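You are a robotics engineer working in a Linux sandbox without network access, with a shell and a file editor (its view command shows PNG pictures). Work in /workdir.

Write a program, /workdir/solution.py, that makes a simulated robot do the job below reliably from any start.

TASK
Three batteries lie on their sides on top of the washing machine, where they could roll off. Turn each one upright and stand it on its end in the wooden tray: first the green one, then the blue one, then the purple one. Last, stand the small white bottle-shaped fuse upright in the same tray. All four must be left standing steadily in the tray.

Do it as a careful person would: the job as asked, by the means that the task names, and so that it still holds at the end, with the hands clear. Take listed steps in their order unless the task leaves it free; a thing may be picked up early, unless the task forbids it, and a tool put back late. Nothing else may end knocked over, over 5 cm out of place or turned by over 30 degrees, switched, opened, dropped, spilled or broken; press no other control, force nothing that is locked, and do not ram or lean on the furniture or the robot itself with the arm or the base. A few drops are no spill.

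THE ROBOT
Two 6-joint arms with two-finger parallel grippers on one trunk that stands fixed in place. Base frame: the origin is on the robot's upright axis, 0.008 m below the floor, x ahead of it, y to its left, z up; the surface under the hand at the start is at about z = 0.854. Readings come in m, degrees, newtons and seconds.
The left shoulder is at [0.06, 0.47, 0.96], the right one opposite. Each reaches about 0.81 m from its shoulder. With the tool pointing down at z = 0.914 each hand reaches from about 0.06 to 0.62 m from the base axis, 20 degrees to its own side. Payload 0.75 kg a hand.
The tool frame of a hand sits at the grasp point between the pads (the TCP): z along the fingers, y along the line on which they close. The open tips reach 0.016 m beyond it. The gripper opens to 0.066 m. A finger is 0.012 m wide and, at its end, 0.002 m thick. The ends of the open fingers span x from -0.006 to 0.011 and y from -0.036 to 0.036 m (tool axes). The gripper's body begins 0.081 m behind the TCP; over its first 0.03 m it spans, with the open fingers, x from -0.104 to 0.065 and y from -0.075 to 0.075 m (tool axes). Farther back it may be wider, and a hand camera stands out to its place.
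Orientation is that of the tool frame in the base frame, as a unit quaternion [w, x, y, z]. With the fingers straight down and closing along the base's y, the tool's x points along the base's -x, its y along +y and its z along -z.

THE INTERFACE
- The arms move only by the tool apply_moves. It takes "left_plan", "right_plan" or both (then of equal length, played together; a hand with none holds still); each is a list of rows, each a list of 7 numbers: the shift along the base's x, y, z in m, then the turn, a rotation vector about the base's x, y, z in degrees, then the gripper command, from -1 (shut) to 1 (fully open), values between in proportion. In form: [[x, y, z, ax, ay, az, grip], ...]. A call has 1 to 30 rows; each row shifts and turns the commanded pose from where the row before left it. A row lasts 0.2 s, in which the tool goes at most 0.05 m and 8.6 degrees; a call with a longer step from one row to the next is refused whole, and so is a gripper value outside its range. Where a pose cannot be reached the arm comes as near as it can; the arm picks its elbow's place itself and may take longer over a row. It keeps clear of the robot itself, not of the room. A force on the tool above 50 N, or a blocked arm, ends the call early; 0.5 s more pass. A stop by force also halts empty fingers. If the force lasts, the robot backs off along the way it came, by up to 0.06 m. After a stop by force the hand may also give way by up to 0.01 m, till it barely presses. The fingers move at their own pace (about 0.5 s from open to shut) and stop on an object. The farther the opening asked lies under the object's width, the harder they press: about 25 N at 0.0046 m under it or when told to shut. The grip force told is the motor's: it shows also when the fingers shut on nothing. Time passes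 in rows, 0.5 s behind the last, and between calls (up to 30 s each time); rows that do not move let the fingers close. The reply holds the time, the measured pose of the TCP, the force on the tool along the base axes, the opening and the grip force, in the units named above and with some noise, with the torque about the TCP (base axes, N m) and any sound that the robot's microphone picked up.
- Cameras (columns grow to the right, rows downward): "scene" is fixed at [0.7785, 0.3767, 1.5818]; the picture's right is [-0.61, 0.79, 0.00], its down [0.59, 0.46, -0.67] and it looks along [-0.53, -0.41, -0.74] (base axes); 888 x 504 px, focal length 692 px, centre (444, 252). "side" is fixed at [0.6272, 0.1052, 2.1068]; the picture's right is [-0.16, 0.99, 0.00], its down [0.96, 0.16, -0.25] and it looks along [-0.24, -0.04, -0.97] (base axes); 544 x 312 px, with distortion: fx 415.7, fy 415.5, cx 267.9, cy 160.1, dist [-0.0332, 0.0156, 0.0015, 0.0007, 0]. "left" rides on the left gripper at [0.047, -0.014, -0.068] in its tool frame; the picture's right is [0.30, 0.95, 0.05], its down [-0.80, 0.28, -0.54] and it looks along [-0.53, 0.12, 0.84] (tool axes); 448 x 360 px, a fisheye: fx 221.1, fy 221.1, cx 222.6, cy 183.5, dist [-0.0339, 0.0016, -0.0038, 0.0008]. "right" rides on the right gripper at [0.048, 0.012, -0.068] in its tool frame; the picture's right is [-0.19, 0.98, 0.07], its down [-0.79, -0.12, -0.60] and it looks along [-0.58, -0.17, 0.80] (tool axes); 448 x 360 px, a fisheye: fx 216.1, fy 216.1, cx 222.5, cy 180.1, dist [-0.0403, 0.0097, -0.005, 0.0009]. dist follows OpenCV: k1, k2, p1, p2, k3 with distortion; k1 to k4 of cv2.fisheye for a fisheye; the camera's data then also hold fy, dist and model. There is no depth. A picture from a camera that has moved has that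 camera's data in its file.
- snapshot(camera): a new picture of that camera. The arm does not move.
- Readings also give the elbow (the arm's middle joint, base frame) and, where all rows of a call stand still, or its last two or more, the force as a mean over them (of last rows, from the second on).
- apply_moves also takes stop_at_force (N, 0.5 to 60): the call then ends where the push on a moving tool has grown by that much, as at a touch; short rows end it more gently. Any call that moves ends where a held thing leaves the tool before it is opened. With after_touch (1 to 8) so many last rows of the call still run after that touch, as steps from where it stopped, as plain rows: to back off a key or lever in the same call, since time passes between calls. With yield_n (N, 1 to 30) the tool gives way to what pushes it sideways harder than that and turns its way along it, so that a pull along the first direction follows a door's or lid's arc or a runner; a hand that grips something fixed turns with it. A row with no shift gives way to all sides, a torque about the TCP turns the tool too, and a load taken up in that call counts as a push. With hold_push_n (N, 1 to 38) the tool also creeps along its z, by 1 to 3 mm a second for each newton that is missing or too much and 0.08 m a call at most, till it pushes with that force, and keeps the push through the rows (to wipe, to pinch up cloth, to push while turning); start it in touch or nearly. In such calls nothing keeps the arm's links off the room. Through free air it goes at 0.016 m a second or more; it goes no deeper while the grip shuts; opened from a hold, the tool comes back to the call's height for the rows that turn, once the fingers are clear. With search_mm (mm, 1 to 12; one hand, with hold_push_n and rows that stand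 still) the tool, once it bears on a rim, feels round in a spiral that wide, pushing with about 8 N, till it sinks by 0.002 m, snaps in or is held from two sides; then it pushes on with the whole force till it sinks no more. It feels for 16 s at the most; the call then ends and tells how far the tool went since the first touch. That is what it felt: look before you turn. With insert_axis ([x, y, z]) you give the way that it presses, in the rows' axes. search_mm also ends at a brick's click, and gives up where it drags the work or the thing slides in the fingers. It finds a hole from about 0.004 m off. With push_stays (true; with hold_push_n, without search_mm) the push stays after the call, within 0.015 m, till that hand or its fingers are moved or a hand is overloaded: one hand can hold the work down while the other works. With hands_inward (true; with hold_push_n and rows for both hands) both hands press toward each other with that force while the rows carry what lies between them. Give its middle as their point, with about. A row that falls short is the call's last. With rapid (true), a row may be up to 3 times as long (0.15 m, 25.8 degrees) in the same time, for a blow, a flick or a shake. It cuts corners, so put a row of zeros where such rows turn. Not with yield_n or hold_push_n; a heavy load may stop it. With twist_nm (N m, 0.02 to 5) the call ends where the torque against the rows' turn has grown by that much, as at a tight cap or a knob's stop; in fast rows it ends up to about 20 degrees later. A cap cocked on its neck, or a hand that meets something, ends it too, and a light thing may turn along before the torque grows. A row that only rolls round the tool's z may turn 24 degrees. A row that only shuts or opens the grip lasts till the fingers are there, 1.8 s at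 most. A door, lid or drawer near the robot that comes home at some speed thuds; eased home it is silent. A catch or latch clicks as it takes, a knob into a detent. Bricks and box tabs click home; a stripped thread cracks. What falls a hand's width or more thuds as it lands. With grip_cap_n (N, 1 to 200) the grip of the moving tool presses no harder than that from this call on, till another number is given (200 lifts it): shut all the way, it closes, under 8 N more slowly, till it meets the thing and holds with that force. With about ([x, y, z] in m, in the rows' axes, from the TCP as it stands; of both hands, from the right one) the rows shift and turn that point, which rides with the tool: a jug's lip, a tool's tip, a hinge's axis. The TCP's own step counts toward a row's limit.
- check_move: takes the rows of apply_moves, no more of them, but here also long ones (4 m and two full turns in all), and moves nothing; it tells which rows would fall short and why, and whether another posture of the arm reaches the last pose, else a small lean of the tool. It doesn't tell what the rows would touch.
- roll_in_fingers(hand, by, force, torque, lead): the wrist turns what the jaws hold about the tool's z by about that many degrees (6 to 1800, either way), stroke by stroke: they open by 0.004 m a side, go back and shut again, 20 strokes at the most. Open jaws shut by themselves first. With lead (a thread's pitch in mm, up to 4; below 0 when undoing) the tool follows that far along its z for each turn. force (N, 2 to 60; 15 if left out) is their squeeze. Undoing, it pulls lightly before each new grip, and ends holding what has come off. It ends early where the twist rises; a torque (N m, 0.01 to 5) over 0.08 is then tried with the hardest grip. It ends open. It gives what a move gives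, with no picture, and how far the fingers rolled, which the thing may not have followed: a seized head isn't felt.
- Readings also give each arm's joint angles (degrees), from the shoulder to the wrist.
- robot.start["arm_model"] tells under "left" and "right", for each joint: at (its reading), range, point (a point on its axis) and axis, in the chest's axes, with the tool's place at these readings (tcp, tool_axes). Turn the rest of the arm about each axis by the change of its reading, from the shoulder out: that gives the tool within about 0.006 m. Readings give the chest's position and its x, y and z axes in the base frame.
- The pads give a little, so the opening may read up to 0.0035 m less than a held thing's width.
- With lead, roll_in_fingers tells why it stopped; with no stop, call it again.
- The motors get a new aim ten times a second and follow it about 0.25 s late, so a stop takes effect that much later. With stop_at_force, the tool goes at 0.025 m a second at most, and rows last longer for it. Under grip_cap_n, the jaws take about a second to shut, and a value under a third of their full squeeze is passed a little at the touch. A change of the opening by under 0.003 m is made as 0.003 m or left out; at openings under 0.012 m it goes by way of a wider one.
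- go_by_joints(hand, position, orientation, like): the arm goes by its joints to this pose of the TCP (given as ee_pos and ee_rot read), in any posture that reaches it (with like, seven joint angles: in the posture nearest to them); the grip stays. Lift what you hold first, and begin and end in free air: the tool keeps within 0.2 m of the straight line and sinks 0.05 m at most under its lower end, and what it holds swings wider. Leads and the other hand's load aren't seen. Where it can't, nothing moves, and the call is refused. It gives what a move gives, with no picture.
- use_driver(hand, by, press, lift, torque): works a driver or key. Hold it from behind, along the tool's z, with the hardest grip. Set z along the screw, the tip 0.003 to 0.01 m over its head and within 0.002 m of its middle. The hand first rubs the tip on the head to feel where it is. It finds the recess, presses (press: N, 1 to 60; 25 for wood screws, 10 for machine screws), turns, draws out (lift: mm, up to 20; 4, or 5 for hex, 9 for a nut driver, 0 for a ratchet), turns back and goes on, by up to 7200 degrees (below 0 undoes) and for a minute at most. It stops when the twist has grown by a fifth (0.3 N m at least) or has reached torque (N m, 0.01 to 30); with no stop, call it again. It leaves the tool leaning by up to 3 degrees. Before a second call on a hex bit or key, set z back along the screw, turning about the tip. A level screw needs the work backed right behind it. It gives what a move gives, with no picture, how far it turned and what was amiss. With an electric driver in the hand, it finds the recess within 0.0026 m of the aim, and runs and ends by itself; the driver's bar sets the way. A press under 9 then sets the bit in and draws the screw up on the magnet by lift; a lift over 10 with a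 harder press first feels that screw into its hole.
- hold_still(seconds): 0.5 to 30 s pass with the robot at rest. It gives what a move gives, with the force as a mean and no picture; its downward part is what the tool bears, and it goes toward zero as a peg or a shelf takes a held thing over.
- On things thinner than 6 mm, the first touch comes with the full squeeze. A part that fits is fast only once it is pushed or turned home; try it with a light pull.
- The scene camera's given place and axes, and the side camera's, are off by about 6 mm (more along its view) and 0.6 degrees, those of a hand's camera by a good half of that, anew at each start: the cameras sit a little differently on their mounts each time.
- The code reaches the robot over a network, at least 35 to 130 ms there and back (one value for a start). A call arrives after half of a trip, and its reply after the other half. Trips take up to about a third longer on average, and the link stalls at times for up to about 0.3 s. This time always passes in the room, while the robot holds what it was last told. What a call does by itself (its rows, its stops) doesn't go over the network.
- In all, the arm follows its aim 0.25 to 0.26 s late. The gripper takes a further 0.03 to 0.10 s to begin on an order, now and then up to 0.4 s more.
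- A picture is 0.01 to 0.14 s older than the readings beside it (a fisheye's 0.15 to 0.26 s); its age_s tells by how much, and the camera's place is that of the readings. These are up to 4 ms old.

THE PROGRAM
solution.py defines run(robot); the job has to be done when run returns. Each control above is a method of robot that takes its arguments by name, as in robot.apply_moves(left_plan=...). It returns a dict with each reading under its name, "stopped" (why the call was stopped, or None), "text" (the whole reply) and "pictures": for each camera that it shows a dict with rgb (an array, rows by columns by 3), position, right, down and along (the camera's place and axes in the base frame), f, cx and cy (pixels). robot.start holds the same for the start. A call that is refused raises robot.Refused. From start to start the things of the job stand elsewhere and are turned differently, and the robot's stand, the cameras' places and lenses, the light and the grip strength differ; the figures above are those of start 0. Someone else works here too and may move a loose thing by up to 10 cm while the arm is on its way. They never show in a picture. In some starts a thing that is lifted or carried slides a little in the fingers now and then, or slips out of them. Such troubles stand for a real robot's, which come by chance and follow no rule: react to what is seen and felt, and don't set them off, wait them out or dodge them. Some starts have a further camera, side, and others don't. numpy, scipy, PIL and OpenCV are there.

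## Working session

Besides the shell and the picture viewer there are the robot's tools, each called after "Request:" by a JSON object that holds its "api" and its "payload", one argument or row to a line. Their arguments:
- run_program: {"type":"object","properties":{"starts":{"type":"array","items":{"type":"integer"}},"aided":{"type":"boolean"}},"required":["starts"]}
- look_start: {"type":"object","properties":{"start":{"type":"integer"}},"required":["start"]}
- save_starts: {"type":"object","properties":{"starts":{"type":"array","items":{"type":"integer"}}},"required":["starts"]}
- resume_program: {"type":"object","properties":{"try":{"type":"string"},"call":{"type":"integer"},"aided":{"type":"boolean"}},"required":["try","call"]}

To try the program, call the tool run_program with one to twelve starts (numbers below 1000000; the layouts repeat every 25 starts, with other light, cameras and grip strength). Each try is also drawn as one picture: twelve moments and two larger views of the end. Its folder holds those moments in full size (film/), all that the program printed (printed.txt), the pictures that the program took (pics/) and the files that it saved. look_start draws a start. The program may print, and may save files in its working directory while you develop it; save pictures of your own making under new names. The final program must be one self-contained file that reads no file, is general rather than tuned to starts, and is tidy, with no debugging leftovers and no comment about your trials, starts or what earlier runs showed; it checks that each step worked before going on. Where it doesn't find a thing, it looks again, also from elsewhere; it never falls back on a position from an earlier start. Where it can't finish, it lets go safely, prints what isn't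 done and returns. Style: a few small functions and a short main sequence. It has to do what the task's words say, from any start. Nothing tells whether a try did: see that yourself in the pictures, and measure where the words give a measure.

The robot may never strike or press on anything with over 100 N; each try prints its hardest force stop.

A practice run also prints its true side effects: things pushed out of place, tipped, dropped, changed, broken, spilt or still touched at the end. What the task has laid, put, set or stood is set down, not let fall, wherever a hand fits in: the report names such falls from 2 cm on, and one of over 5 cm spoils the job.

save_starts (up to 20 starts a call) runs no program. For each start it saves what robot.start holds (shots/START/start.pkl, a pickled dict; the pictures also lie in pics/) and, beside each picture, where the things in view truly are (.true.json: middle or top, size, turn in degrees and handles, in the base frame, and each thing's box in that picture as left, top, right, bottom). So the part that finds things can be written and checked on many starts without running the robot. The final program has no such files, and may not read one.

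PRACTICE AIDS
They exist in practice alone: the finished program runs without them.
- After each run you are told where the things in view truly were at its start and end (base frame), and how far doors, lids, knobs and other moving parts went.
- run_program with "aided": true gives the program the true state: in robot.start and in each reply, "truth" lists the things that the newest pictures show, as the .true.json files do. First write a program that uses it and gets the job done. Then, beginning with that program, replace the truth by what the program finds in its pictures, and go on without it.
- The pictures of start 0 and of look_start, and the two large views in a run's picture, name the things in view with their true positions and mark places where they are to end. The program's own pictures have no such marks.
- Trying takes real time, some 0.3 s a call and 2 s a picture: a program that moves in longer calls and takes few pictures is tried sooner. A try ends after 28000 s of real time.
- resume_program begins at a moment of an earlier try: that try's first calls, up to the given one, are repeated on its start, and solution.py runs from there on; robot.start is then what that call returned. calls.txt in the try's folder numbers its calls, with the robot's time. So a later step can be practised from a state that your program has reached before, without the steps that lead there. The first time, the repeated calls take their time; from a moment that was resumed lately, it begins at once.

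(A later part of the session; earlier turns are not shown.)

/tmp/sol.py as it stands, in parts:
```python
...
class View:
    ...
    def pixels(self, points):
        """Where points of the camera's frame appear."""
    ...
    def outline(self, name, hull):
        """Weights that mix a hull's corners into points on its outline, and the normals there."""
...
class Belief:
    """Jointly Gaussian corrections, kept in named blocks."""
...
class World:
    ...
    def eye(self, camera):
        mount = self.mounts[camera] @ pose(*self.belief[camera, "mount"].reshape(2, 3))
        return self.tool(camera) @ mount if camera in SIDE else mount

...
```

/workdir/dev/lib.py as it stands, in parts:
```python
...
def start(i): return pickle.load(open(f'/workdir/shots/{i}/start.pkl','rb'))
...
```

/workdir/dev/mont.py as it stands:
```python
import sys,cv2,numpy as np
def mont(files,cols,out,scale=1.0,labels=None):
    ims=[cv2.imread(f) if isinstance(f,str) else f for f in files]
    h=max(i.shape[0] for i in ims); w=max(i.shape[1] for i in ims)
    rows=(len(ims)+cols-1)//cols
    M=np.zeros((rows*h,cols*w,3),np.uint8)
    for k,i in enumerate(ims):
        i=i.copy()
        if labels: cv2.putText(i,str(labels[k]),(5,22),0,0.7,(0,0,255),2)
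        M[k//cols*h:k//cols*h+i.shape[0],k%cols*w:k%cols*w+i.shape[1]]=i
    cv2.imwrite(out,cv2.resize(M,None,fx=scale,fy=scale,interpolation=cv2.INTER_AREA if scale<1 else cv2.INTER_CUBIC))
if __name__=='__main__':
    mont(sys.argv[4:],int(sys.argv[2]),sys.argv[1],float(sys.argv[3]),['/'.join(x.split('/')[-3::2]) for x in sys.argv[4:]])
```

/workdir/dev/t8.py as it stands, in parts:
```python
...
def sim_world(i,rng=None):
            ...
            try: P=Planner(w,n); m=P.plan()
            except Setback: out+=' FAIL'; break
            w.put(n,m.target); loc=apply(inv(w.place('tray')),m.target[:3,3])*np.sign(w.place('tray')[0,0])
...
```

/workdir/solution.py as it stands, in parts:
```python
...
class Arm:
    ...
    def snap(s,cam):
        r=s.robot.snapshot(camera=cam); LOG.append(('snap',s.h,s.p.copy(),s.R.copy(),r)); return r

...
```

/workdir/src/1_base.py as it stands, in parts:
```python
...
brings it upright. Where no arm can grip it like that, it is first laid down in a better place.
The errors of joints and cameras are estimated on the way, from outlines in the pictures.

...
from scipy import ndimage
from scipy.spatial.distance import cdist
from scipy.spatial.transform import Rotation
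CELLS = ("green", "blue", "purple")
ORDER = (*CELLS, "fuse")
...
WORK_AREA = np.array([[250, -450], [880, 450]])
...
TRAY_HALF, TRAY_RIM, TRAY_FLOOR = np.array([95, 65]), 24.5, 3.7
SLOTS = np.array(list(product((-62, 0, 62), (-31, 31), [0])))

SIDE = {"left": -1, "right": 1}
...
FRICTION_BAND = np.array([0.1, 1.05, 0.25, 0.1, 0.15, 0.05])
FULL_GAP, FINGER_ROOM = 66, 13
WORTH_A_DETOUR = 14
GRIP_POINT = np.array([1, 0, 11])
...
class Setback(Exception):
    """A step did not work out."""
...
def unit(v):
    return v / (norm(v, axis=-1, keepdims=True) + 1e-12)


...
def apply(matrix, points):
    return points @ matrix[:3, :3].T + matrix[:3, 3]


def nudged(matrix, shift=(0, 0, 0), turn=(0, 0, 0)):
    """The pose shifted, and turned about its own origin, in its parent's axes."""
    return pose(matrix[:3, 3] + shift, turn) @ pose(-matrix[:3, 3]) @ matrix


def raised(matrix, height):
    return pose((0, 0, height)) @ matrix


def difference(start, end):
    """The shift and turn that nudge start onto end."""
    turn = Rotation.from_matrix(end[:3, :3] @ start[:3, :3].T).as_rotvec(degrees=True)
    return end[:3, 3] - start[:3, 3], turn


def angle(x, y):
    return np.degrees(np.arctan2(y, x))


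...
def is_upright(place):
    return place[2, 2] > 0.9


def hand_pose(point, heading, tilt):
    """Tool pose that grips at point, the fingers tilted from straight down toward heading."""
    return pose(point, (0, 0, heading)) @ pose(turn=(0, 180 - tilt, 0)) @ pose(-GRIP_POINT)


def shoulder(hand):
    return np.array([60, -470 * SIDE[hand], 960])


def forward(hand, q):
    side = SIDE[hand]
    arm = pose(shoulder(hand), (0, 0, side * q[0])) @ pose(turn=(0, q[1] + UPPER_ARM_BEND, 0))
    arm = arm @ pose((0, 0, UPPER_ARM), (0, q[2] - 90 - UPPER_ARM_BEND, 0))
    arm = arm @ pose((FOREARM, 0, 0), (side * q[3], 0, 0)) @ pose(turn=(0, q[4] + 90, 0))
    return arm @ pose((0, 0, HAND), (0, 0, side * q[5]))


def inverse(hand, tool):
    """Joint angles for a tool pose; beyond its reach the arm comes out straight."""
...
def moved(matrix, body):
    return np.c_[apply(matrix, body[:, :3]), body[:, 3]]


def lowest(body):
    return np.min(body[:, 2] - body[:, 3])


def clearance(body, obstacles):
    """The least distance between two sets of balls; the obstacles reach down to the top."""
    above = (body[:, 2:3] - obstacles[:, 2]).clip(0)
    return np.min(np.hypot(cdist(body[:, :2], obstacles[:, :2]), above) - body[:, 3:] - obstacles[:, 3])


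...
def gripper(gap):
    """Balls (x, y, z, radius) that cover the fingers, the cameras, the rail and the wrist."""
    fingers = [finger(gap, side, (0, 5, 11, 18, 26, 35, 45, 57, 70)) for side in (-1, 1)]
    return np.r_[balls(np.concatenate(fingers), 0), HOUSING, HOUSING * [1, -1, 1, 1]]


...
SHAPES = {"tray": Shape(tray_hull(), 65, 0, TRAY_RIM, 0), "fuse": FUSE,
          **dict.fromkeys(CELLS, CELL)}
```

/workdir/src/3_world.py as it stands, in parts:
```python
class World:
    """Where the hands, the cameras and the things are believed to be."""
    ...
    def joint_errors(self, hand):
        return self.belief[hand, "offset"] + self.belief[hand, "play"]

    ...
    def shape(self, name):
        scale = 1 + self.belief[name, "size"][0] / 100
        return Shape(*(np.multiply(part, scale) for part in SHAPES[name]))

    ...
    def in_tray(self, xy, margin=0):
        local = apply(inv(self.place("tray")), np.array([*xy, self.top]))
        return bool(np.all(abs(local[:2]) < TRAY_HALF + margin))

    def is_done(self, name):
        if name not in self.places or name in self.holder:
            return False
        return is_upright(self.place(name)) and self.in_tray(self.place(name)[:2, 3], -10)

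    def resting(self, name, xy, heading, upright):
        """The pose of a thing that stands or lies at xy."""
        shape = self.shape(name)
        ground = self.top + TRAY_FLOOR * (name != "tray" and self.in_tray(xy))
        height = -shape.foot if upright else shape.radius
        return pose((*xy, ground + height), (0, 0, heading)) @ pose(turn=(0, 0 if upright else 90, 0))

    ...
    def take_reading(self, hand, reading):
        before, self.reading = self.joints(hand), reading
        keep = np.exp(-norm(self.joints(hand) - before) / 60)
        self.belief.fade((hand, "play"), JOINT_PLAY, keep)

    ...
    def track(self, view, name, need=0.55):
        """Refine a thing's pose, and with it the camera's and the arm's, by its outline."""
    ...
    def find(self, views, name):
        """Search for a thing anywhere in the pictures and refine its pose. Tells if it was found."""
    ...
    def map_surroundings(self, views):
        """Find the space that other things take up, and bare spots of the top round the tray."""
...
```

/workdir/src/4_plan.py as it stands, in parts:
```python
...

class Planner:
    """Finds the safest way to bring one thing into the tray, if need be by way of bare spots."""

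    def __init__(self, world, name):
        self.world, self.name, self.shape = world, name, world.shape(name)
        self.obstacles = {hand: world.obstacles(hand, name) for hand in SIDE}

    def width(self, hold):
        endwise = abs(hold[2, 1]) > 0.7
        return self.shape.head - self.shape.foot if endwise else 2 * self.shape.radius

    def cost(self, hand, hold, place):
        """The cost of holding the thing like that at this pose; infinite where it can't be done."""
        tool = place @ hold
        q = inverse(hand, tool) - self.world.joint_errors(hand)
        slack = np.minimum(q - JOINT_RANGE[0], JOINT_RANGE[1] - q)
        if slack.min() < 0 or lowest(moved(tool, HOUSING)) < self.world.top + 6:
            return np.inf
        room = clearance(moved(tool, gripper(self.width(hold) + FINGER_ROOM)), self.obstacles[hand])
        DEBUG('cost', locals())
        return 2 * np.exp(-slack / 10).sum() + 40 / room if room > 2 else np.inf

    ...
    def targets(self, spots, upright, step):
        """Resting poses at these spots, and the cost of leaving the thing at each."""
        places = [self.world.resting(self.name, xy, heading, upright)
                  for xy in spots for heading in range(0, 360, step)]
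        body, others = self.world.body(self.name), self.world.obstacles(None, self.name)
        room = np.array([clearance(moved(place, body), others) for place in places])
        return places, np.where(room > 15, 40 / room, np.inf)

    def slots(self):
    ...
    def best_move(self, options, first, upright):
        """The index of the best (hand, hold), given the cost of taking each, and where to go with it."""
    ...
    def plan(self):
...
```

```bash
cd /workdir && python3 - <<'E'
p='src/4_plan.py'; s=open(p).read()
s=s.replace("return 2 * np.exp(-slack / 10).sum() + 40 / room if room > 2 else np.inf","return np.sum(10 / (slack + 2)) + 60 / (room + 3) if room > -2 else np.inf")
s=s.replace('''        room = np.array([clearance(moved(place, body), others) for place in places])
        return places, np.where(room > 15, 40 / room, np.inf)
''','''        rooms = [clearance(moved(place, body), others) for place in places]
        return places, np.array([40 / room if room > 12 else np.inf for room in rooms])
''')
s=s.replace('''    def width(self, hold):
        endwise = abs(hold[2, 1]) > 0.7
        return self.shape.head - self.shape.foot if endwise else 2 * self.shape.radius

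''','')
s=s.replace("self.width(hold)","width_held(self.shape, hold)")
s=s.replace('''

class Planner''','''

def width_held(shape, hold):
    endwise = abs(hold[2, 1]) > 0.7
    return shape.head - shape.foot if endwise else 2 * shape.radius


class Planner''')
s+='''    def new_target(self):
        """Where to go with the thing as it now sits in a hand."""
        hand = self.world.holder[self.name]
        options = [(hand, inv(self.world.place(self.name)) @ self.world.tool(hand))]
        return self.best_move(options, 0, self.name not in CELLS)[1]


'''
s=s.replace("target)\n\n\n    def new_target","target)\n\n    def new_target")
open(p,'w').write(s)
p='src/1_base.py'; s=open(p).read()
s=s.replace("(-62, 0, 62), (-31, 31)","(-60, 0, 60), (-30, 30)").replace("WORTH_A_DETOUR = 14","WORTH_A_DETOUR = 15")
s=s.replace("from scipy.spatial.distance","from scipy.interpolate import interp1d\nfrom scipy.spatial.distance")
open(p,'w').write(s)
E
cat > src/5_arm.py <<'E'
class Arm:
    """Brings one hand to true poses, in spite of its joints' errors and friction."""

    def __init__(self, robot, world, hand):
        self.robot, self.world, self.hand = robot, world, hand
        self.lead, self.opening = np.zeros(6), FULL_GAP

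    @property
    def tool(self):
        return self.world.tool(self.hand)

    def play(self, steps):
        rows = [[*map(float, step), float(2 * self.opening / FULL_GAP - 1)] for step in steps]
        for first in range(0, len(rows), 30):
            reply = self.robot.apply_moves(**{f"{self.hand}_plan": rows[first:first + 30]})
            self.world.take_reading(self.hand, reply)
            if reply["stopped"]:
                raise Setback(f"the {self.hand} arm was stopped: {reply['stopped']}")

    def open_to(self, gap):
        self.opening = min(gap, FULL_GAP)
        self.play(np.zeros((2, 6)))

    def steps(self, joints):
        poses = [forward(self.hand, q) for q in joints]
        return np.array([np.r_[difference(*pair)] for pair in zip(poses, poses[1:])])

    def follow(self, path, stride):
        """Move through these poses. Each joint's command leads by what its friction holds back."""
        errors = self.world.joint_errors(self.hand)
        joints = [inverse(self.hand, tool) - errors for tool in (self.tool, *path)]
        commands = [joints[0] + self.lead]
        for before, after in zip(joints, joints[1:]):
            self.lead = np.clip(self.lead + 10 * (after - before), -FRICTION_BAND, FRICTION_BAND)
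            commands += [before + self.lead, after + self.lead]
        rows = np.max(norm(self.steps(commands).reshape(-1, 2, 3), axis=2) / [stride, 7], axis=1)
        clock = np.cumsum([0, *(rows + 1e-6)])
        ticks = np.linspace(0, clock[-1], int(clock[-1]) + 2)
        self.play(self.steps(interp1d(clock, commands, axis=0)(ticks)))
        DEBUG('follow', locals())

    def settle(self, target, tries=3):
        for _ in range(tries):
            self.follow([target], 8)
            if norm(difference(self.tool, target)) < 1.2:
                return

    def rise(self, height):
        self.follow([raised(self.tool, part) for part in np.linspace(0, height, 5)[1:]], 10)

    def travel(self, target):
        """Go by the joints, with hand and load just high enough to pass over everything."""
        world, load = self.world, self.world.load(self.hand)
        body = gripper(round(world.gap(self.hand)))
        if load:
            body = np.r_[body, moved(inv(self.tool) @ world.place(load), world.body(load))]
        obstacles = world.obstacles(self.hand, load)
        ends = (self.tool, target)
        path = [forward(self.hand, q) for q in np.linspace(*(inverse(self.hand, end) for end in ends), 30)]
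        levels = np.linspace(*(lowest(moved(end, body)) for end in ends), 30).clip(world.top + 22)
        bodies = [moved(tool, body) for tool in path]
        needed = ndimage.maximum_filter1d([safe_level(body, obstacles, 16) for body in bodies], 5)
        lifts = np.maximum(levels, needed) - [lowest(body) for body in bodies]
        DEBUG('travel', locals())
        self.follow([*map(raised, path, lifts), target], 25)

    def park(self):
        side = SIDE[self.hand]
        target = hand_pose((240, -350 * side, 990), 40 * side, 0)
        if norm(difference(self.tool, target)) > 40:
            self.travel(target)
        if self.opening < FULL_GAP:
            self.open_to(FULL_GAP)


E
python3 - <<'E'
p='/workdir/src/1_base.py'; s=open(p).read()
s=s.replace("@cache\n",'''def safe_level(body, obstacles, margin):
    """The height at which a body's lowest point must be for it to pass over the obstacles."""
    reach = (body[:, 3:] + obstacles[:, 3] + margin) ** 2 - cdist(body[:, :2], obstacles[:, :2]) ** 2
    lifts = obstacles[:, 2] + np.sqrt(reach.clip(0)) - body[:, 2:3]
    return lowest(body) + np.max(lifts, where=reach > 0, initial=-1000)


@cache
''')
open(p,'w').write(s)
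E
cat > src/6_job.py <<'E'
class Job:
    """The steps of the work. Each raises Setback where it finds that it hasn't worked."""

    def __init__(self, robot):
        self.robot, self.world = robot, World(robot.start)
        self.arms = {hand: Arm(robot, self.world, hand) for hand in SIDE}
        self.fixed_cameras = [camera for camera in robot.start["pictures"] if camera not in SIDE]

    def snapshot(self, camera):
        picture = self.robot.snapshot(camera=camera)["pictures"][camera]
        DEBUG('snapshot', locals())
        return self.world.view(camera, picture)

    def lookouts(self, hand):
        """Tool poses from which a hand's camera sees the middle of the top in different postures."""
        middle = self.world.place("tray")[:2, 3] if "tray" in self.world.places else WORK_AREA.mean(axis=0)
        toward = unit(middle - shoulder(hand)[:2])
        for reach, turn, tilt in ((470, 0, 20), (530, 45, 42), (530, -45, 42), (520, -140, -35), (520, 140, -35)):
            point = (*(shoulder(hand)[:2] + reach * toward), self.world.top + 90)
            yield hand_pose(point, angle(*toward) + turn, tilt)

    def calibrate(self, hand):
        """Learn an arm's joint errors from how the tray looks in several postures."""
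        for lookout in self.lookouts(hand):
            self.arms[hand].travel(lookout)
            view = self.snapshot(hand)
            for name in ("tray", *CELLS):
                self.world.track(view, name)
        self.arms[hand].park()

    def survey(self):
        """With the empty hands out of the way, find everything; if need be, from closer by."""
        world, free = self.world, [hand for hand in SIDE if not self.world.load(hand)]
        for hand in free:
            self.arms[hand].park()
        views = [self.snapshot(camera) for camera in (*self.fixed_cameras, *SIDE)]
        missing = [name for name in ("tray", *ORDER) if name not in world.holder and not world.find(views, name)]
        if "tray" not in missing:
            world.map_surroundings(views)
        for hand in free:
            for lookout in self.lookouts(hand):
                if missing:
                    self.arms[hand].travel(lookout)
                    views = [self.snapshot(hand)]
                    missing = [name for name in missing if not world.find(views, name)]
            self.arms[hand].park()
        DEBUG('survey', locals())
        if missing:
            raise Setback(f"can't find: {', '.join(missing)}")

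    def pick(self, name, move):
        world, arm = self.world, self.arms[move.hand]
        hold = inv(world.place(name)) @ move.source @ move.hold
        width = width_held(world.shape(name), hold)
        body = moved(world.place(name), world.body(name))
        clear = np.max(body[:, 2] + body[:, 3]) + 9 - apply(move.source @ move.hold, GRIP_POINT)[2]

        def aim():
            fits = world.track(self.snapshot(move.hand), name)
            if not fits or norm(difference(world.place(name) @ hold, move.source @ move.hold)) > 12:
                raise Setback(f"the {name} one isn't where it was seen before")
            return world.place(name) @ hold

        arm.travel(raised(move.source @ move.hold, clear + 30))
        grasp = aim()
        arm.open_to(width + FINGER_ROOM)
        arm.settle(raised(grasp, clear))
        arm.settle(aim(), tries=2)
        arm.open_to(0)
        DEBUG('gripped', locals())
        if abs(world.gap(move.hand) + 2 - width) > 4:
            raise Setback(f"the fingers missed the {name} one")
        place = inv(arm.tool) @ world.place(name)
        world.put(name, arm.tool @ nudged(place, (0, -place[1, 3], 0)), move.hand)
        arm.rise(22)

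    def check_load(self, hand):
        """Measure how the thing sits in the fingers now, and tell if the tray is still in its place."""
        world, name, view = self.world, self.world.load(hand), self.snapshot(hand)
        for _ in range(3):
            before = world.place(name)
            world.put(name, before, hand)
            fits = world.track(view, name)
            if norm(difference(before, world.place(name))) < 3:
                break
        DEBUG('load', locals())
        if not fits:
            raise Setback(f"the {name} one doesn't sit in the fingers as it should")
        if world.track(view, "tray", need=0.4) is False:
            raise Setback("the tray isn't where it was seen before")

    def set_down(self, name, target):
        world, hand = self.world, self.world.holder[name]
        arm, by_tray = self.arms[hand], inv(world.place("tray")) @ target

        def release(height):
            return raised(world.place("tray") @ by_tray @ inv(world.place(name)) @ arm.tool, height)

        self.check_load(hand)
        arm.travel(release(35))
        self.check_load(hand)
        arm.settle(release(7))
        self.check_load(hand)
        arm.follow([release(-1.5)], 2)
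        DEBUG('down', locals())
        place = world.place(name)
        arm.open_to(world.gap(hand) + FINGER_ROOM)
        world.put(name, world.resting(name, place[:2, 3], angle(*place[:2, 2]), is_upright(place)))
        arm.rise(45)

    def recover(self):
        """After a setback, open the hands that hold nothing and lift them clear."""
        for hand, arm in self.arms.items():
            name = self.world.load(hand)
            if name and self.world.gap(hand) < 5:
                self.world.put(name, self.world.resting(name, arm.tool[:2, 3], 0, False))
            if not self.world.load(hand) and arm.opening == 0:
                arm.open_to(self.world.gap(hand) + FINGER_ROOM)
                arm.rise(45)


def run(robot):
    job = Job(robot)
    world = job.world
    job.survey()
    for hand in SIDE:
        job.calibrate(hand)
    setbacks = 0
    for _ in range(14):
        try:
            job.survey()
            waiting = [name for name in (*world.holder, *ORDER) if not world.is_done(name)]
            if not waiting:
                return
            name = waiting[0]
            if name in world.holder:
                job.set_down(name, Planner(world, name).new_target())
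            else:
                move = Planner(world, name).plan()
                DEBUG('move', locals())
                job.pick(name, move)
                job.set_down(name, move.target)
        except Setback as setback:
            print("Setback:", setback)
            job.recover()
            setbacks += 1
            if setbacks > 3:
                break
    print("Not done:", ", ".join(name for name in ORDER if not world.is_done(name)))
E
cat > src/9_debug.py <<'E'


# ---- development only
import pickle as _pk, copy as _cp, sys as _sys, traceback as _tb
np.set_printoptions(suppress=True, linewidth=200, formatter={'float': lambda x: '%.1f' % x})
_LOG, _TXT, _FITS, _STATE = [], [], [], {}


def _say(*a):
    _TXT.append(' '.join(map(str, a)))


def _world(w):
    d = dict(w.__dict__); d['reading'] = {k: v for k, v in w.reading.items() if k not in ('pictures', 'arm_model')}
    d['belief'] = dict(w.belief.__dict__)
    return _cp.deepcopy(d)


def _caller():
    return '/'.join(f.name for f in _tb.extract_stack() if f.name in ('survey', 'calibrate', 'pick', 'set_down', 'check_load', 'recover', 'travel', 'settle', 'rise', 'park', 'let_go'))


def DEBUG(k, l):
    w = _STATE.get('w')
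    if k == 'snapshot':
        w = _STATE['w'] = l['self'].world
        _LOG.append(dict(kind='snap', camera=l['camera'], picture=l['picture'], world=_world(w), where=_caller(), truth=_STATE.get('truth')))
        _say('#%d' % sum(e['kind'] == 'snap' for e in _LOG[:-1]), 't=%.0f' % w.reading['time'], l['camera'], _caller())
    elif k == 'fit':
        sh, go = l['shown'].sum(), l['good'].sum()
        if sh >= 14: _TXT[-1] += ' %s %d/%d' % (l['name'][:3], go, sh)
    elif k == 'ends':
        _TXT[-1] += '(%+.2f)' % (l['head'] - l['foot'])
    elif k == 'follow':
        a = l['self']; e = difference(l['path'][-1], a.tool)
        _say('   ', _caller(), a.hand[0], 'rows', len(l['ticks']) - 1, 'err', e[0], e[1])
    elif k == 'travel':
        _say('    travel level max %.0f' % (np.maximum(l['levels'], l['needed']).max() - l['world'].top))
    elif k == 'survey':
        _say('SURVEY top %.1f' % w.top, *['%s %s %.0f%s s%.1f' % (n, w.place(n)[:2, 3], angle(*w.place(n)[:2, 0 if n == 'tray' else 2]), 'U' * int(is_upright(w.place(n))), w.head_signs.get(n, 0)) for n in w.places], 'clutter', len(w.clutter), 'spots', len(w.bare_spots))
        _say('   offsets', w.belief['left', 'offset'], w.belief['right', 'offset'], 'sizes', np.array([w.belief[n, 'size'][0] for n in SHAPES]))
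    elif k == 'plan':
        _STATE['cost'] = l['total'].min()
    elif k == 'move':
        m = l['move']; t = m.source @ m.hold
        s = '%s %s cost %.0f tilt %.0f -> %s%s' % (l['name'], m.hand, _STATE['cost'], np.degrees(np.arcsin(-t[2, 0])), m.target[:2, 3].round(), 'T' * w.in_tray(m.target[:2, 3]))
        _say('MOVE', s); print(s)
    elif k == 'gripped':
        _say('    gap %.1f' % w.gap(l['move'].hand))
    elif k == 'load':
        h = l['hand']; p = inv(w.tool(h)) @ w.place(l['name'])
        _say('    in hand', p[:3, 3], 'pivot %.1f' % angle(p[2, 2], p[0, 2]), 'skew %.1f' % np.degrees(p[1, 2]), 'gap %.1f' % w.gap(h), 'at', w.place(l['name'])[:3, 3], 'tilt %.1f' % np.degrees(np.arccos(w.place(l['name'])[2, 2])))
    elif k == 'down':
        if 'truth' in l['self'].robot.start: l['self'].snapshot(l['hand'])


class _Spy:
    def __init__(self, robot):
        self.robot, self.start, self.Refused = robot, robot.start, robot.Refused

    def apply_moves(self, **k):
        r = self.robot.apply_moves(**k)
        _LOG.append(dict(kind='move', args=k, reply={a: b for a, b in r.items() if a != 'pictures'}))
        extra = [x for x in r['text'].split('\n') if not x.startswith(('time', 'left', 'right', 'chest'))]
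        if extra: _say('    !!', extra)
        return r

    def snapshot(self, **k):
        r = self.robot.snapshot(**k); _STATE['truth'] = r.get('truth')
        return r


_run, _print = run, print


def print(*a):
    _say('>>', *a); _print(*a)


def run(robot):
    try:
        _run(_Spy(robot))
    finally:
        for e in _LOG:
            if e['kind'] == 'snap': e['picture'] = dict(e['picture'], rgb=cv2.imencode('.png', np.asarray(e['picture']['rgb'], np.uint8))[1])
        _pk.dump(_LOG, open('log.pkl', 'wb'))
        open('trace.txt', 'w').write('\n'.join(_TXT) + '\n')
E
cat > dev/build.py <<'E'
import sys,glob,re
final=len(sys.argv)>1
s=''.join(open(f).read() for f in sorted(glob.glob('/workdir/src/[0-%d]*.py'%(8 if final else 9))))
if final: s=re.sub(r'\n *DEBUG\(.*','',s)
open(sys.argv[1] if final else '/workdir/solution.py','w').write(s); print(len(s.split('\n')),'lines')
compile(s,'solution','exec')
E
python3 dev/build.py; cd dev; cat > t9.py <<'E'
from t8 import *
for i in (0,3,9,13):
    w=sim_world(i); J=Job.__new__(Job); J.world=w
    for h in SIDE: print(i,h,*[inverse(h,T).round() for T in J.lookouts(h)])
E
python3 t9.py
```

```text
1006 lines
0 left [ 41.0  11.0  99.0  -0.0  50.0   0.0] [ 54.0  21.0  91.0 -46.0  52.0  82.0] [ 28.0  21.0  91.0  46.0  52.0 -82.0] [ 51.0  19.0  92.0 -35.0  50.0 -111.0] [ 31.0  19.0  92.0  35.0  50.0 111.0]
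0 right [ 49.0  11.0  99.0   0.0  50.0  -0.0] [ 36.0  21.0  91.0  46.0  52.0 -82.0] [ 62.0  21.0  91.0 -46.0  52.0  82.0] [ 38.0  19.0  92.0  35.0  50.0 111.0] [ 59.0  19.0  92.0 -35.0  50.0 -111.0]
3 left [ 43.0  12.0 100.0   0.0  49.0   0.0] [ 56.0  22.0  92.0 -47.0  51.0  84.0] [ 30.0  22.0  92.0  47.0  51.0 -84.0] [ 53.0  20.0  93.0 -36.0  49.0 -110.0] [ 32.0  20.0  93.0  36.0  49.0 110.0]
3 right [ 33.0  12.0 100.0   0.0  49.0  -0.0] [ 20.0  22.0  92.0  47.0  51.0 -84.0] [ 46.0  22.0  92.0 -47.0  51.0  84.0] [ 23.0  20.0  93.0  36.0  49.0 110.0] [ 43.0  20.0  93.0 -36.0  49.0 -110.0]
9 left [ 37.0  12.0 100.0  -0.0  48.0   0.0] [ 50.0  23.0  93.0 -47.0  50.0  85.0] [ 24.0  23.0  93.0  47.0  50.0 -85.0] [ 47.0  20.0  94.0 -36.0  48.0 -109.0] [ 27.0  20.0  94.0  36.0  48.0 109.0]
9 right [ 53.0  12.0 100.0  -0.0  48.0   0.0] [ 40.0  23.0  93.0  47.0  50.0 -85.0] [ 66.0  23.0  93.0 -47.0  50.0  85.0] [ 42.0  20.0  94.0  36.0  48.0 109.0] [ 63.0  20.0  94.0 -36.0  48.0 -109.0]
13 left [ 38.0  11.0  99.0   0.0  50.0  -0.0] [ 51.0  22.0  92.0 -46.0  52.0  83.0] [ 25.0  22.0  92.0  46.0  52.0 -83.0] [ 48.0  19.0  92.0 -35.0  50.0 -111.0] [ 27.0  19.0  92.0  35.0  50.0 111.0]
13 right [ 43.0  11.0  99.0  -0.0  50.0   0.0] [ 30.0  22.0  92.0  46.0  52.0 -83.0] [ 56.0  22.0  92.0 -46.0  52.0  83.0] [ 33.0  19.0  92.0  35.0  50.0 111.0] [ 54.0  19.0  92.0 -35.0  50.0 -111.0]
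```

Request:
{"api": "run_program", "payload": {
  "starts": [0],
  "aided": true
}}

```text
start 0: the program crashed; ended at 0 s after 1 calls; force stops 0; side effects: none; picture: runs/005_start0/film.png
truly, at the start (base frame, m): rechargeable cell middle [0.406, 0.194, 0.861], turned -34.0 degrees; peg tray top [0.528, 0.064, 0.858], turned -71.0 degrees; rechargeable cell middle [0.346, 0.083, 0.861], turned -90.0 degrees; rechargeable cell middle [0.366, 0.03, 0.861], turned -173.0 degrees; bottle fuse middle [0.347, -0.089, 0.875], turned 13.0 degrees; washing machine power button middle [0.288, -0.167, 0.808], slid to -0.0 (shut 0.0, open 0.003); washing machine start button middle [0.291, -0.207, 0.808], slid to -0.0 (shut 0.0, open 0.003); washing machine program dial middle [0.263, 0.064, 0.805], turned to -24.0 degrees (shut -120.0, open 120.0); soap drawer middle [0.35, 0.253, 0.786], slid to 0.0 (shut 0.0, open 0.19); peg tray middle [0.528, 0.064, 0.866], turned -71.0 degrees; dryer water tank middle [0.451, -0.444, 0.797], turned -85.0 degrees
truly, at the end (base frame, m): rechargeable cell middle [0.406, 0.194, 0.861], turned -34.0 degrees; peg tray top [0.528, 0.064, 0.858], turned -71.0 degrees; rechargeable cell middle [0.346, 0.083, 0.861], turned -90.0 degrees; rechargeable cell middle [0.366, 0.03, 0.861], turned -173.0 degrees; bottle fuse middle [0.347, -0.089, 0.875], turned 13.0 degrees; washing machine power button middle [0.288, -0.167, 0.808], slid to -0.0 (shut 0.0, open 0.003); washing machine start button middle [0.291, -0.207, 0.808], slid to -0.0 (shut 0.0, open 0.003); washing machine program dial middle [0.263, 0.064, 0.805], turned to -24.0 degrees (shut -120.0, open 120.0); soap drawer middle [0.35, 0.253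, 0.786], slid to 0.0 (shut 0.0, open 0.19); peg tray middle [0.528, 0.064, 0.866], turned -71.0 degrees; dryer water tank middle [0.451, -0.444, 0.797], turned -85.0 degrees
truly, parts that move: washing machine power button slides from 0 (shut) to 3 (open) mm: -0 at the start, -0 to -0 on the way, -0 at the end; washing machine start button slides from 0 (shut) to 3 (open) mm: -0 at the start, -0 to -0 on the way, -0 at the end; washing machine program dial turns from -120 (shut) to 120 (open) degrees: -24 at the start, -24 to -24 on the way, -24 at the end; soap drawer slides from 0 (shut) to 190 (open) mm: 0 at the start, 0 to 0 on the way, 0 at the end
Traceback (most recent call last):
  File "solution.py", line 1000, in run
    _run(_Spy(robot))
    ~~~~^^^^^^^^^^^^^
  File "solution.py", line 894, in run
    job.survey()
    ~~~~~~~~~~^^
  File "solution.py", line 804, in survey
    self.arms[hand].park()
    ~~~~~~~~~~~~~~~~~~~~^^
  File "solution.py", line 765, in park
    self.travel(target)
    ~~~~~~~~~~~^^^^^^^^
  File "solution.py", line 759, in travel
    self.follow([*map(raised, path, lifts), target], 25)
    ~~~~~~~~~~~^^^^^^^^^^^^^^^^^^^^^^^^^^^^^^^^^^^^^^^^^
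  File "solution.py", line 733, in follow
    self.play(self.steps(interp1d(clock, commands, axis=0)(ticks)))
    ~~~~~~~~~^^^^^^^^^^^^^^^^^^^^^^^^^^^^^^^^^^^^^^^^^^^^^^^^^^^^^^
  File "solution.py", line 709, in play
    reply = self.robot.apply_moves(**{f"{self.hand}_plan": rows[first:first + 30]})
  File "solution.py", line 980, in apply_moves
    r = self.robot.apply_moves(**k)
Refused: -2.5859309298019753 is not a number from -1.5 to 1.5
```

```bash
cd /workdir && python3 - <<'E'
p='src/5_arm.py'; s=open(p).read()
s=s.replace("rows = [[*map(float, step), float(2 * self.opening / FULL_GAP - 1)] for step in steps]","rows = np.insert(steps / [1000, 1000, 1000, 1, 1, 1], 6, 2 * self.opening / FULL_GAP - 1, axis=1)")
s=s.replace("rows[first:first + 30]}","rows[first:first + 30].tolist()}")
open(p,'w').write(s)
E
python3 dev/build.py
```

```text
1006 lines
```

Request:
{"api": "run_program", "payload": {
  "starts": [0],
  "aided": true
}}

```text
start 0: the program ran to its end; ended at 96 s after 65 calls; force stops 0; side effects: cell is still touched; picture: runs/006_start0/film.png
truly, at the start (base frame, m): rechargeable cell middle [0.406, 0.194, 0.861], turned -34.0 degrees; peg tray top [0.528, 0.064, 0.858], turned -71.0 degrees; rechargeable cell middle [0.346, 0.083, 0.861], turned -90.0 degrees; rechargeable cell middle [0.366, 0.03, 0.861], turned -173.0 degrees; bottle fuse middle [0.347, -0.089, 0.875], turned 13.0 degrees; washing machine power button middle [0.288, -0.167, 0.808], slid to -0.0 (shut 0.0, open 0.003); washing machine start button middle [0.291, -0.207, 0.808], slid to -0.0 (shut 0.0, open 0.003); washing machine program dial middle [0.263, 0.064, 0.805], turned to -24.0 degrees (shut -120.0, open 120.0); soap drawer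 middle [0.35, 0.253, 0.786], slid to 0.0 (shut 0.0, open 0.19); peg tray middle [0.528, 0.064, 0.866], turned -71.0 degrees; dryer water tank middle [0.451, -0.444, 0.797], turned -85.0 degrees
truly, at the end (base frame, m): rechargeable cell middle [0.595, 0.053, 0.889], turned 90.0 degrees; peg tray top [0.528, 0.064, 0.858], turned -71.0 degrees; rechargeable cell middle [0.346, 0.083, 0.861], turned -90.0 degrees; rechargeable cell middle [0.366, 0.03, 0.861], turned -173.0 degrees; bottle fuse middle [0.347, -0.089, 0.875], turned 13.0 degrees; peg tray middle [0.528, 0.064, 0.866], turned -71.0 degrees; washing machine start button middle [0.291, -0.207, 0.808], slid to -0.0 (shut 0.0, open 0.003); beaker middle [0.749, 0.291, 0.902], turned 111.0 degrees; dryer water tank middle [0.451, -0.444, 0.797], turned -85.0 degrees; soap drawer middle [0.35, 0.253, 0.786], slid to 0.0 (shut 0.0, open 0.19); washing machine program dial middle [0.263, 0.064, 0.805], turned to -24.0 degrees (shut -120.0, open 120.0); tumble dryer program dial middle [0.308, -0.665, 0.802], turned to -100.0 degrees (shut -100.0, open 100.0)
truly, parts that move: washing machine power button slides from 0 (shut) to 3 (open) mm: -0 at the start, -0 to -0 on the way, -0 at the end; washing machine start button slides from 0 (shut) to 3 (open) mm: -0 at the start, -0 to -0 on the way, -0 at the end; washing machine program dial turns from -120 (shut) to 120 (open) degrees: -24 at the start, -24 to -24 on the way, -24 at the end; soap drawer slides from 0 (shut) to 190 (open) mm: 0 at the start, 0 to 0 on the way, 0 at the end; tumble dryer program dial turns from -100 (shut) to 100 (open) degrees: -100 at the start, -100 to -100 on the way, -100 at the end; washing machine door turns from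 0 (shut) to 125 (open) degrees: 0 at the start, 0 to 0 on the way, 0 at the end
green left cost 8 tilt -30 -> [602.0 58.0]T
Setback: the green one doesn't sit in the fingers as it should
Setback: the green one doesn't sit in the fingers as it should
Setback: the green one doesn't sit in the fingers as it should
Setback: the green one doesn't sit in the fingers as it should
Not done: green, blue, purple, fuse
```

```bash
cd /workdir && cut -c1-260 runs/006_start0/trace.txt | head -70
cat >> dev/lib.py <<'E'
def runlog(run):
    f=glob.glob(f'/workdir/runs/{run}/log.pkl')[0]
    L=pickle.load(open(f,'rb'))
    for e in L:
        if e['kind']=='snap': e['picture']['rgb']=cv2.imdecode(e['picture']['rgb'],1)
    return L
def snaps(run): return [e for e in runlog(run) if e['kind']=='snap']
def world_of(e):
    import copy
    w=World.__new__(World); d=copy.deepcopy(e['world']); b=Belief(); b.__dict__.update(d['belief']); w.__dict__.update(d); w.belief=b
    return w
def overlay(w,v,rgb,k=2):
    im=cv2.resize(rgb[...,::-1],None,fx=k,fy=k,interpolation=cv2.INTER_CUBIC)
    for n in w.places:
        hull=apply(inv(w.eye(v.camera))@w.place(n),w.shape(n).hull)
        for p in v.pixels(v.outline(n,hull)[0]@hull):
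            if abs(p).max()<2000: cv2.circle(im,tuple(np.int32((p+.5)*k*8-4).tolist()),8,(0,0,255),-1,cv2.LINE_AA,3)
    return im
E
cat > dev/show.py <<'E'
from lib import *
# show.py run cols scale idx...
S=snaps(sys.argv[1]); I=list(map(int,sys.argv[4:])); ims=[]
for i in I:
    e=S[i]; w=world_of(e); v=w.view(e['camera'],e['picture']); ims.append(overlay(w,v,e['picture']['rgb'],float(sys.argv[3])))
mont(ims,int(sys.argv[2]),'/workdir/pics/a.png',1,I)
E
```

```text
    travel level max 180
    survey/park/travel l rows 9 err [-1.3 -1.0 7.0] [-0.8 0.2 0.4]
    travel level max 179
    survey/park/travel r rows 12 err [-2.0 -1.0 8.0] [0.9 0.2 -0.2]
#0 t=6 scene survey
#1 t=6 side survey
#2 t=6 left survey fin 16/20 fin 26/30
#3 t=6 right survey fin 33/35 fin 18/21 tra 127/128 tra 159/160 tra 159/160 tra 125/125 gre 39/48(-0.84) gre 36/48(+0.14) gre 44/48(+0.06) blu 48/48(+1.32) blu 45/48(+0.17) blu 28/28 pur 41/48(+0.58) pur 16/48 fus 38/41 fus 37/48
SURVEY top 851.5 tray [536.7 68.6] 19U s0.0 green [414.8 201.6] -124 s1.3 blue [359.2 86.1] -180 s1.0 purple [374.6 27.9] 98 s0.8 fuse [357.9 -85.7] 77U s0.0 clutter 28 spots 69
   offsets [0.0 0.2 0.7 -0.5 -2.0 -2.2] [0.7 0.2 -0.7 -4.7 -0.9 -1.3] sizes [-0.5 -0.2 0.3 0.3 0.1]
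    travel level max 135
    calibrate/travel l rows 11 err [-1.3 3.5 -13.5] [1.1 1.3 -0.5]
#4 t=10 left calibrate fin 32/32 fin 32/36 tra 117/117 gre 44/48(+0.19) blu 47/48(+0.41) pur 36/48(+0.54)
    travel level max 81
    calibrate/travel l rows 9 err [-0.2 -1.1 -2.4] [1.2 -0.3 0.1]
#5 t=13 left calibrate fin 32/32 fin 32/36 tra 105/109 gre 38/46
    travel level max 81
    calibrate/travel l rows 19 err [1.6 -1.8 4.2] [-0.7 2.4 0.1]
#6 t=18 left calibrate fin 26/26 fin 32/36 tra 145/160 blu 46/48(+0.95) pur 36/48(+0.78)
    travel level max 84
    calibrate/travel l rows 19 err [0.3 0.2 0.7] [0.6 2.2 -0.5]
#7 t=22 left calibrate fin 31/32 fin 30/33 tra 135/141 gre 15/19 blu 48/48(+0.97) pur 20/28
    travel level max 84
    calibrate/travel l rows 45 err [-1.5 0.7 -1.7] [0.1 1.6 -1.0]
#8 t=33 left calibrate fin 32/32 fin 28/28 tra 132/135 gre 44/48(+0.36) blu 43/43(+1.13) pur 40/48(+0.57)
    travel level max 130
    calibrate/park/travel l rows 21 err [2.2 -0.7 10.8] [0.5 2.0 0.6]
    travel level max 139
    calibrate/travel r rows 12 err [0.9 -2.0 -10.1] [-0.9 1.1 -0.0]
#9 t=41 right calibrate fin 33/35 fin 32/32 tra 147/148
    travel level max 81
    calibrate/travel r rows 8 err [-1.2 1.2 -2.5] [0.4 1.5 0.1]
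#10 t=44 right calibrate fin 32/35 fin 13/14 tra 109/123 gre 31/48(-0.48) blu 48/48(-0.00) pur 48/48(+0.53)
    travel level max 81
    calibrate/travel r rows 18 err [1.7 -0.1 2.4] [-2.5 -0.4 -0.0]
#11 t=48 right calibrate fin 31/34 fin 32/32 tra 97/101
    travel level max 83
    calibrate/travel r rows 19 err [0.5 0.3 0.0] [-2.6 0.5 -0.6]
#12 t=53 right calibrate fin 18/19 fin 32/32 tra 70/73 blu 34/48(+0.47) pur 48/48(+1.22)
    travel level max 84
    calibrate/travel r rows 45 err [2.1 -2.2 0.3] [-2.1 -0.4 -1.6]
#13 t=64 right calibrate fin 32/35 fin 32/32 tra 128/141 gre 28/48(+0.21)
    travel level max 130
    calibrate/park/travel r rows 22 err [-0.7 3.6 11.2] [-1.8 0.1 0.4]
#14 t=69 scene survey
#15 t=69 side survey
#16 t=69 left survey fin 14/16 fin 21/27
#17 t=69 right survey fin 33/35 fin 17/19 tra 127/129 tra 159/160 tra 159/160 tra 127/127 gre 48/48(+0.76) gre 36/48(+0.10) gre 43/48(+0.16) blu 48/48(+1.31) blu 43/48(+0.16) blu 20/20 pur 41/48(+0.56) pur 16/48 fus 37/41 fus 37/48 fus 19/22
SURVEY top 854.0 tray [535.7 66.9] 19U s0.0 green [414.9 200.4] -124 s4.7 blue [358.8 85.0] -180 s6.9 purple [374.0 27.0] 98 s6.4 fuse [357.0 -86.4] 76U s0.0 clutter 46 spots 69
   offsets [-0.3 -0.0 0.2 -0.5 -1.1 -3.0] [1.9 1.4 -1.6 -5.0 -1.1 0.3] sizes [-0.8 -0.4 0.7 0.4 -0.0]
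MOVE green left cost 8 tilt -30 -> [602.0 58.0]T
>> green left cost 8 tilt -30 -> [602.0 58.0]T
    travel level max 141
    pick/travel l rows 13 err [-3.2 2.6 -11.7] [1.0 1.5 0.2]
#18 t=75 left pick fin 30/33 fin 31/33 gre 45/48(+0.26)
    pick/settle l rows 3 err [0.1 -0.8 3.0] [-0.1 0.0 0.2]
    pick/settle l rows 1 err [-0.5 -0.4 -0.1] [-0.2 0.0 0.0]
#19 t=78 left pick gre 44/48(+0.36)
    pick/settle l rows 3 err [-0.3 1.3 -0.0] [-0.1 -0.2 -0.4]
    pick/settle l rows 1 err [-0.3 1.0 0.0] [0.2 0.1 -0.0]
    gap 13.4
    pick/rise l rows 4 err [-0.1 -0.2 -4.0] [0.3 0.2 0.1]
#20 t=83 left set_down/check_load gre 32/33
    in hand [13.4 0.1 18.6] pivot -120.1 skew -0.3 gap 13.4 at [414.2 201.0 878.8] tilt 90.2 tra 34/41
    travel level max 41
    set_down/travel l rows 22 err [0.6 0.2 -8.8] [1.8 1.3 1.9]
#21 t=88 left set_down/check_load gre 20/28
    in hand [13.2 0.1 18.9] pivot -120.3 skew -0.5 gap 13.4 at [602.7 58.8 902.8] tilt 2.3 tra 66/70
    set_down/settle l rows 5 err [0.4 -0.9 -3.5] [-0.3 0.2 0.3]
    set_down/settle l rows 1 err [0.2 0.2 -0.7] [0.0 -0.2 0.1]
```

```bash
cd /workdir && cut -c1-260 runs/006_start0/trace.txt | sed -n 71,82p; cd dev && python3 show.py 006_start0 3 1.4 16 17 18 19 20 21 22 4 5
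```

```text
#22 t=90 left set_down/check_load gre 7/28
    in hand [13.2 0.1 18.9] pivot -120.3 skew -0.5 gap 13.4 at [602.5 57.8 882.9] tilt 0.2
>> Setback: the green one doesn't sit in the fingers as it should
#23 t=90 scene survey
#24 t=90 side survey
#25 t=90 left survey
#26 t=90 right survey fin 33/35 fin 17/19 tra 90/94 tra 128/130 tra 63/73 tra 99/100 blu 48/48(+1.17) pur 26/34 pur 10/31 fus 38/41 fus 39/48 fus 18/21
SURVEY top 853.7 tray [535.5 66.8] 19U s0.0 green [602.5 57.0] 169U s6.6 blue [359.1 84.9] 180 s7.7 purple [374.1 27.8] 98 s6.4 fuse [357.3 -86.2] 76U s0.0 clutter 92 spots 21
   offsets [-0.3 0.1 0.2 -0.6 -1.1 -3.1] [1.9 1.4 -1.6 -5.0 -1.1 0.3] sizes [-0.9 -0.6 0.2 0.4 -0.1]
#27 t=90 left set_down/check_load gre 5/28
    in hand [13.2 0.1 18.9] pivot -120.3 skew -0.5 gap 13.4 at [602.5 57.0 882.7] tilt 0.3
>> Setback: the green one doesn't sit in the fingers as it should
```

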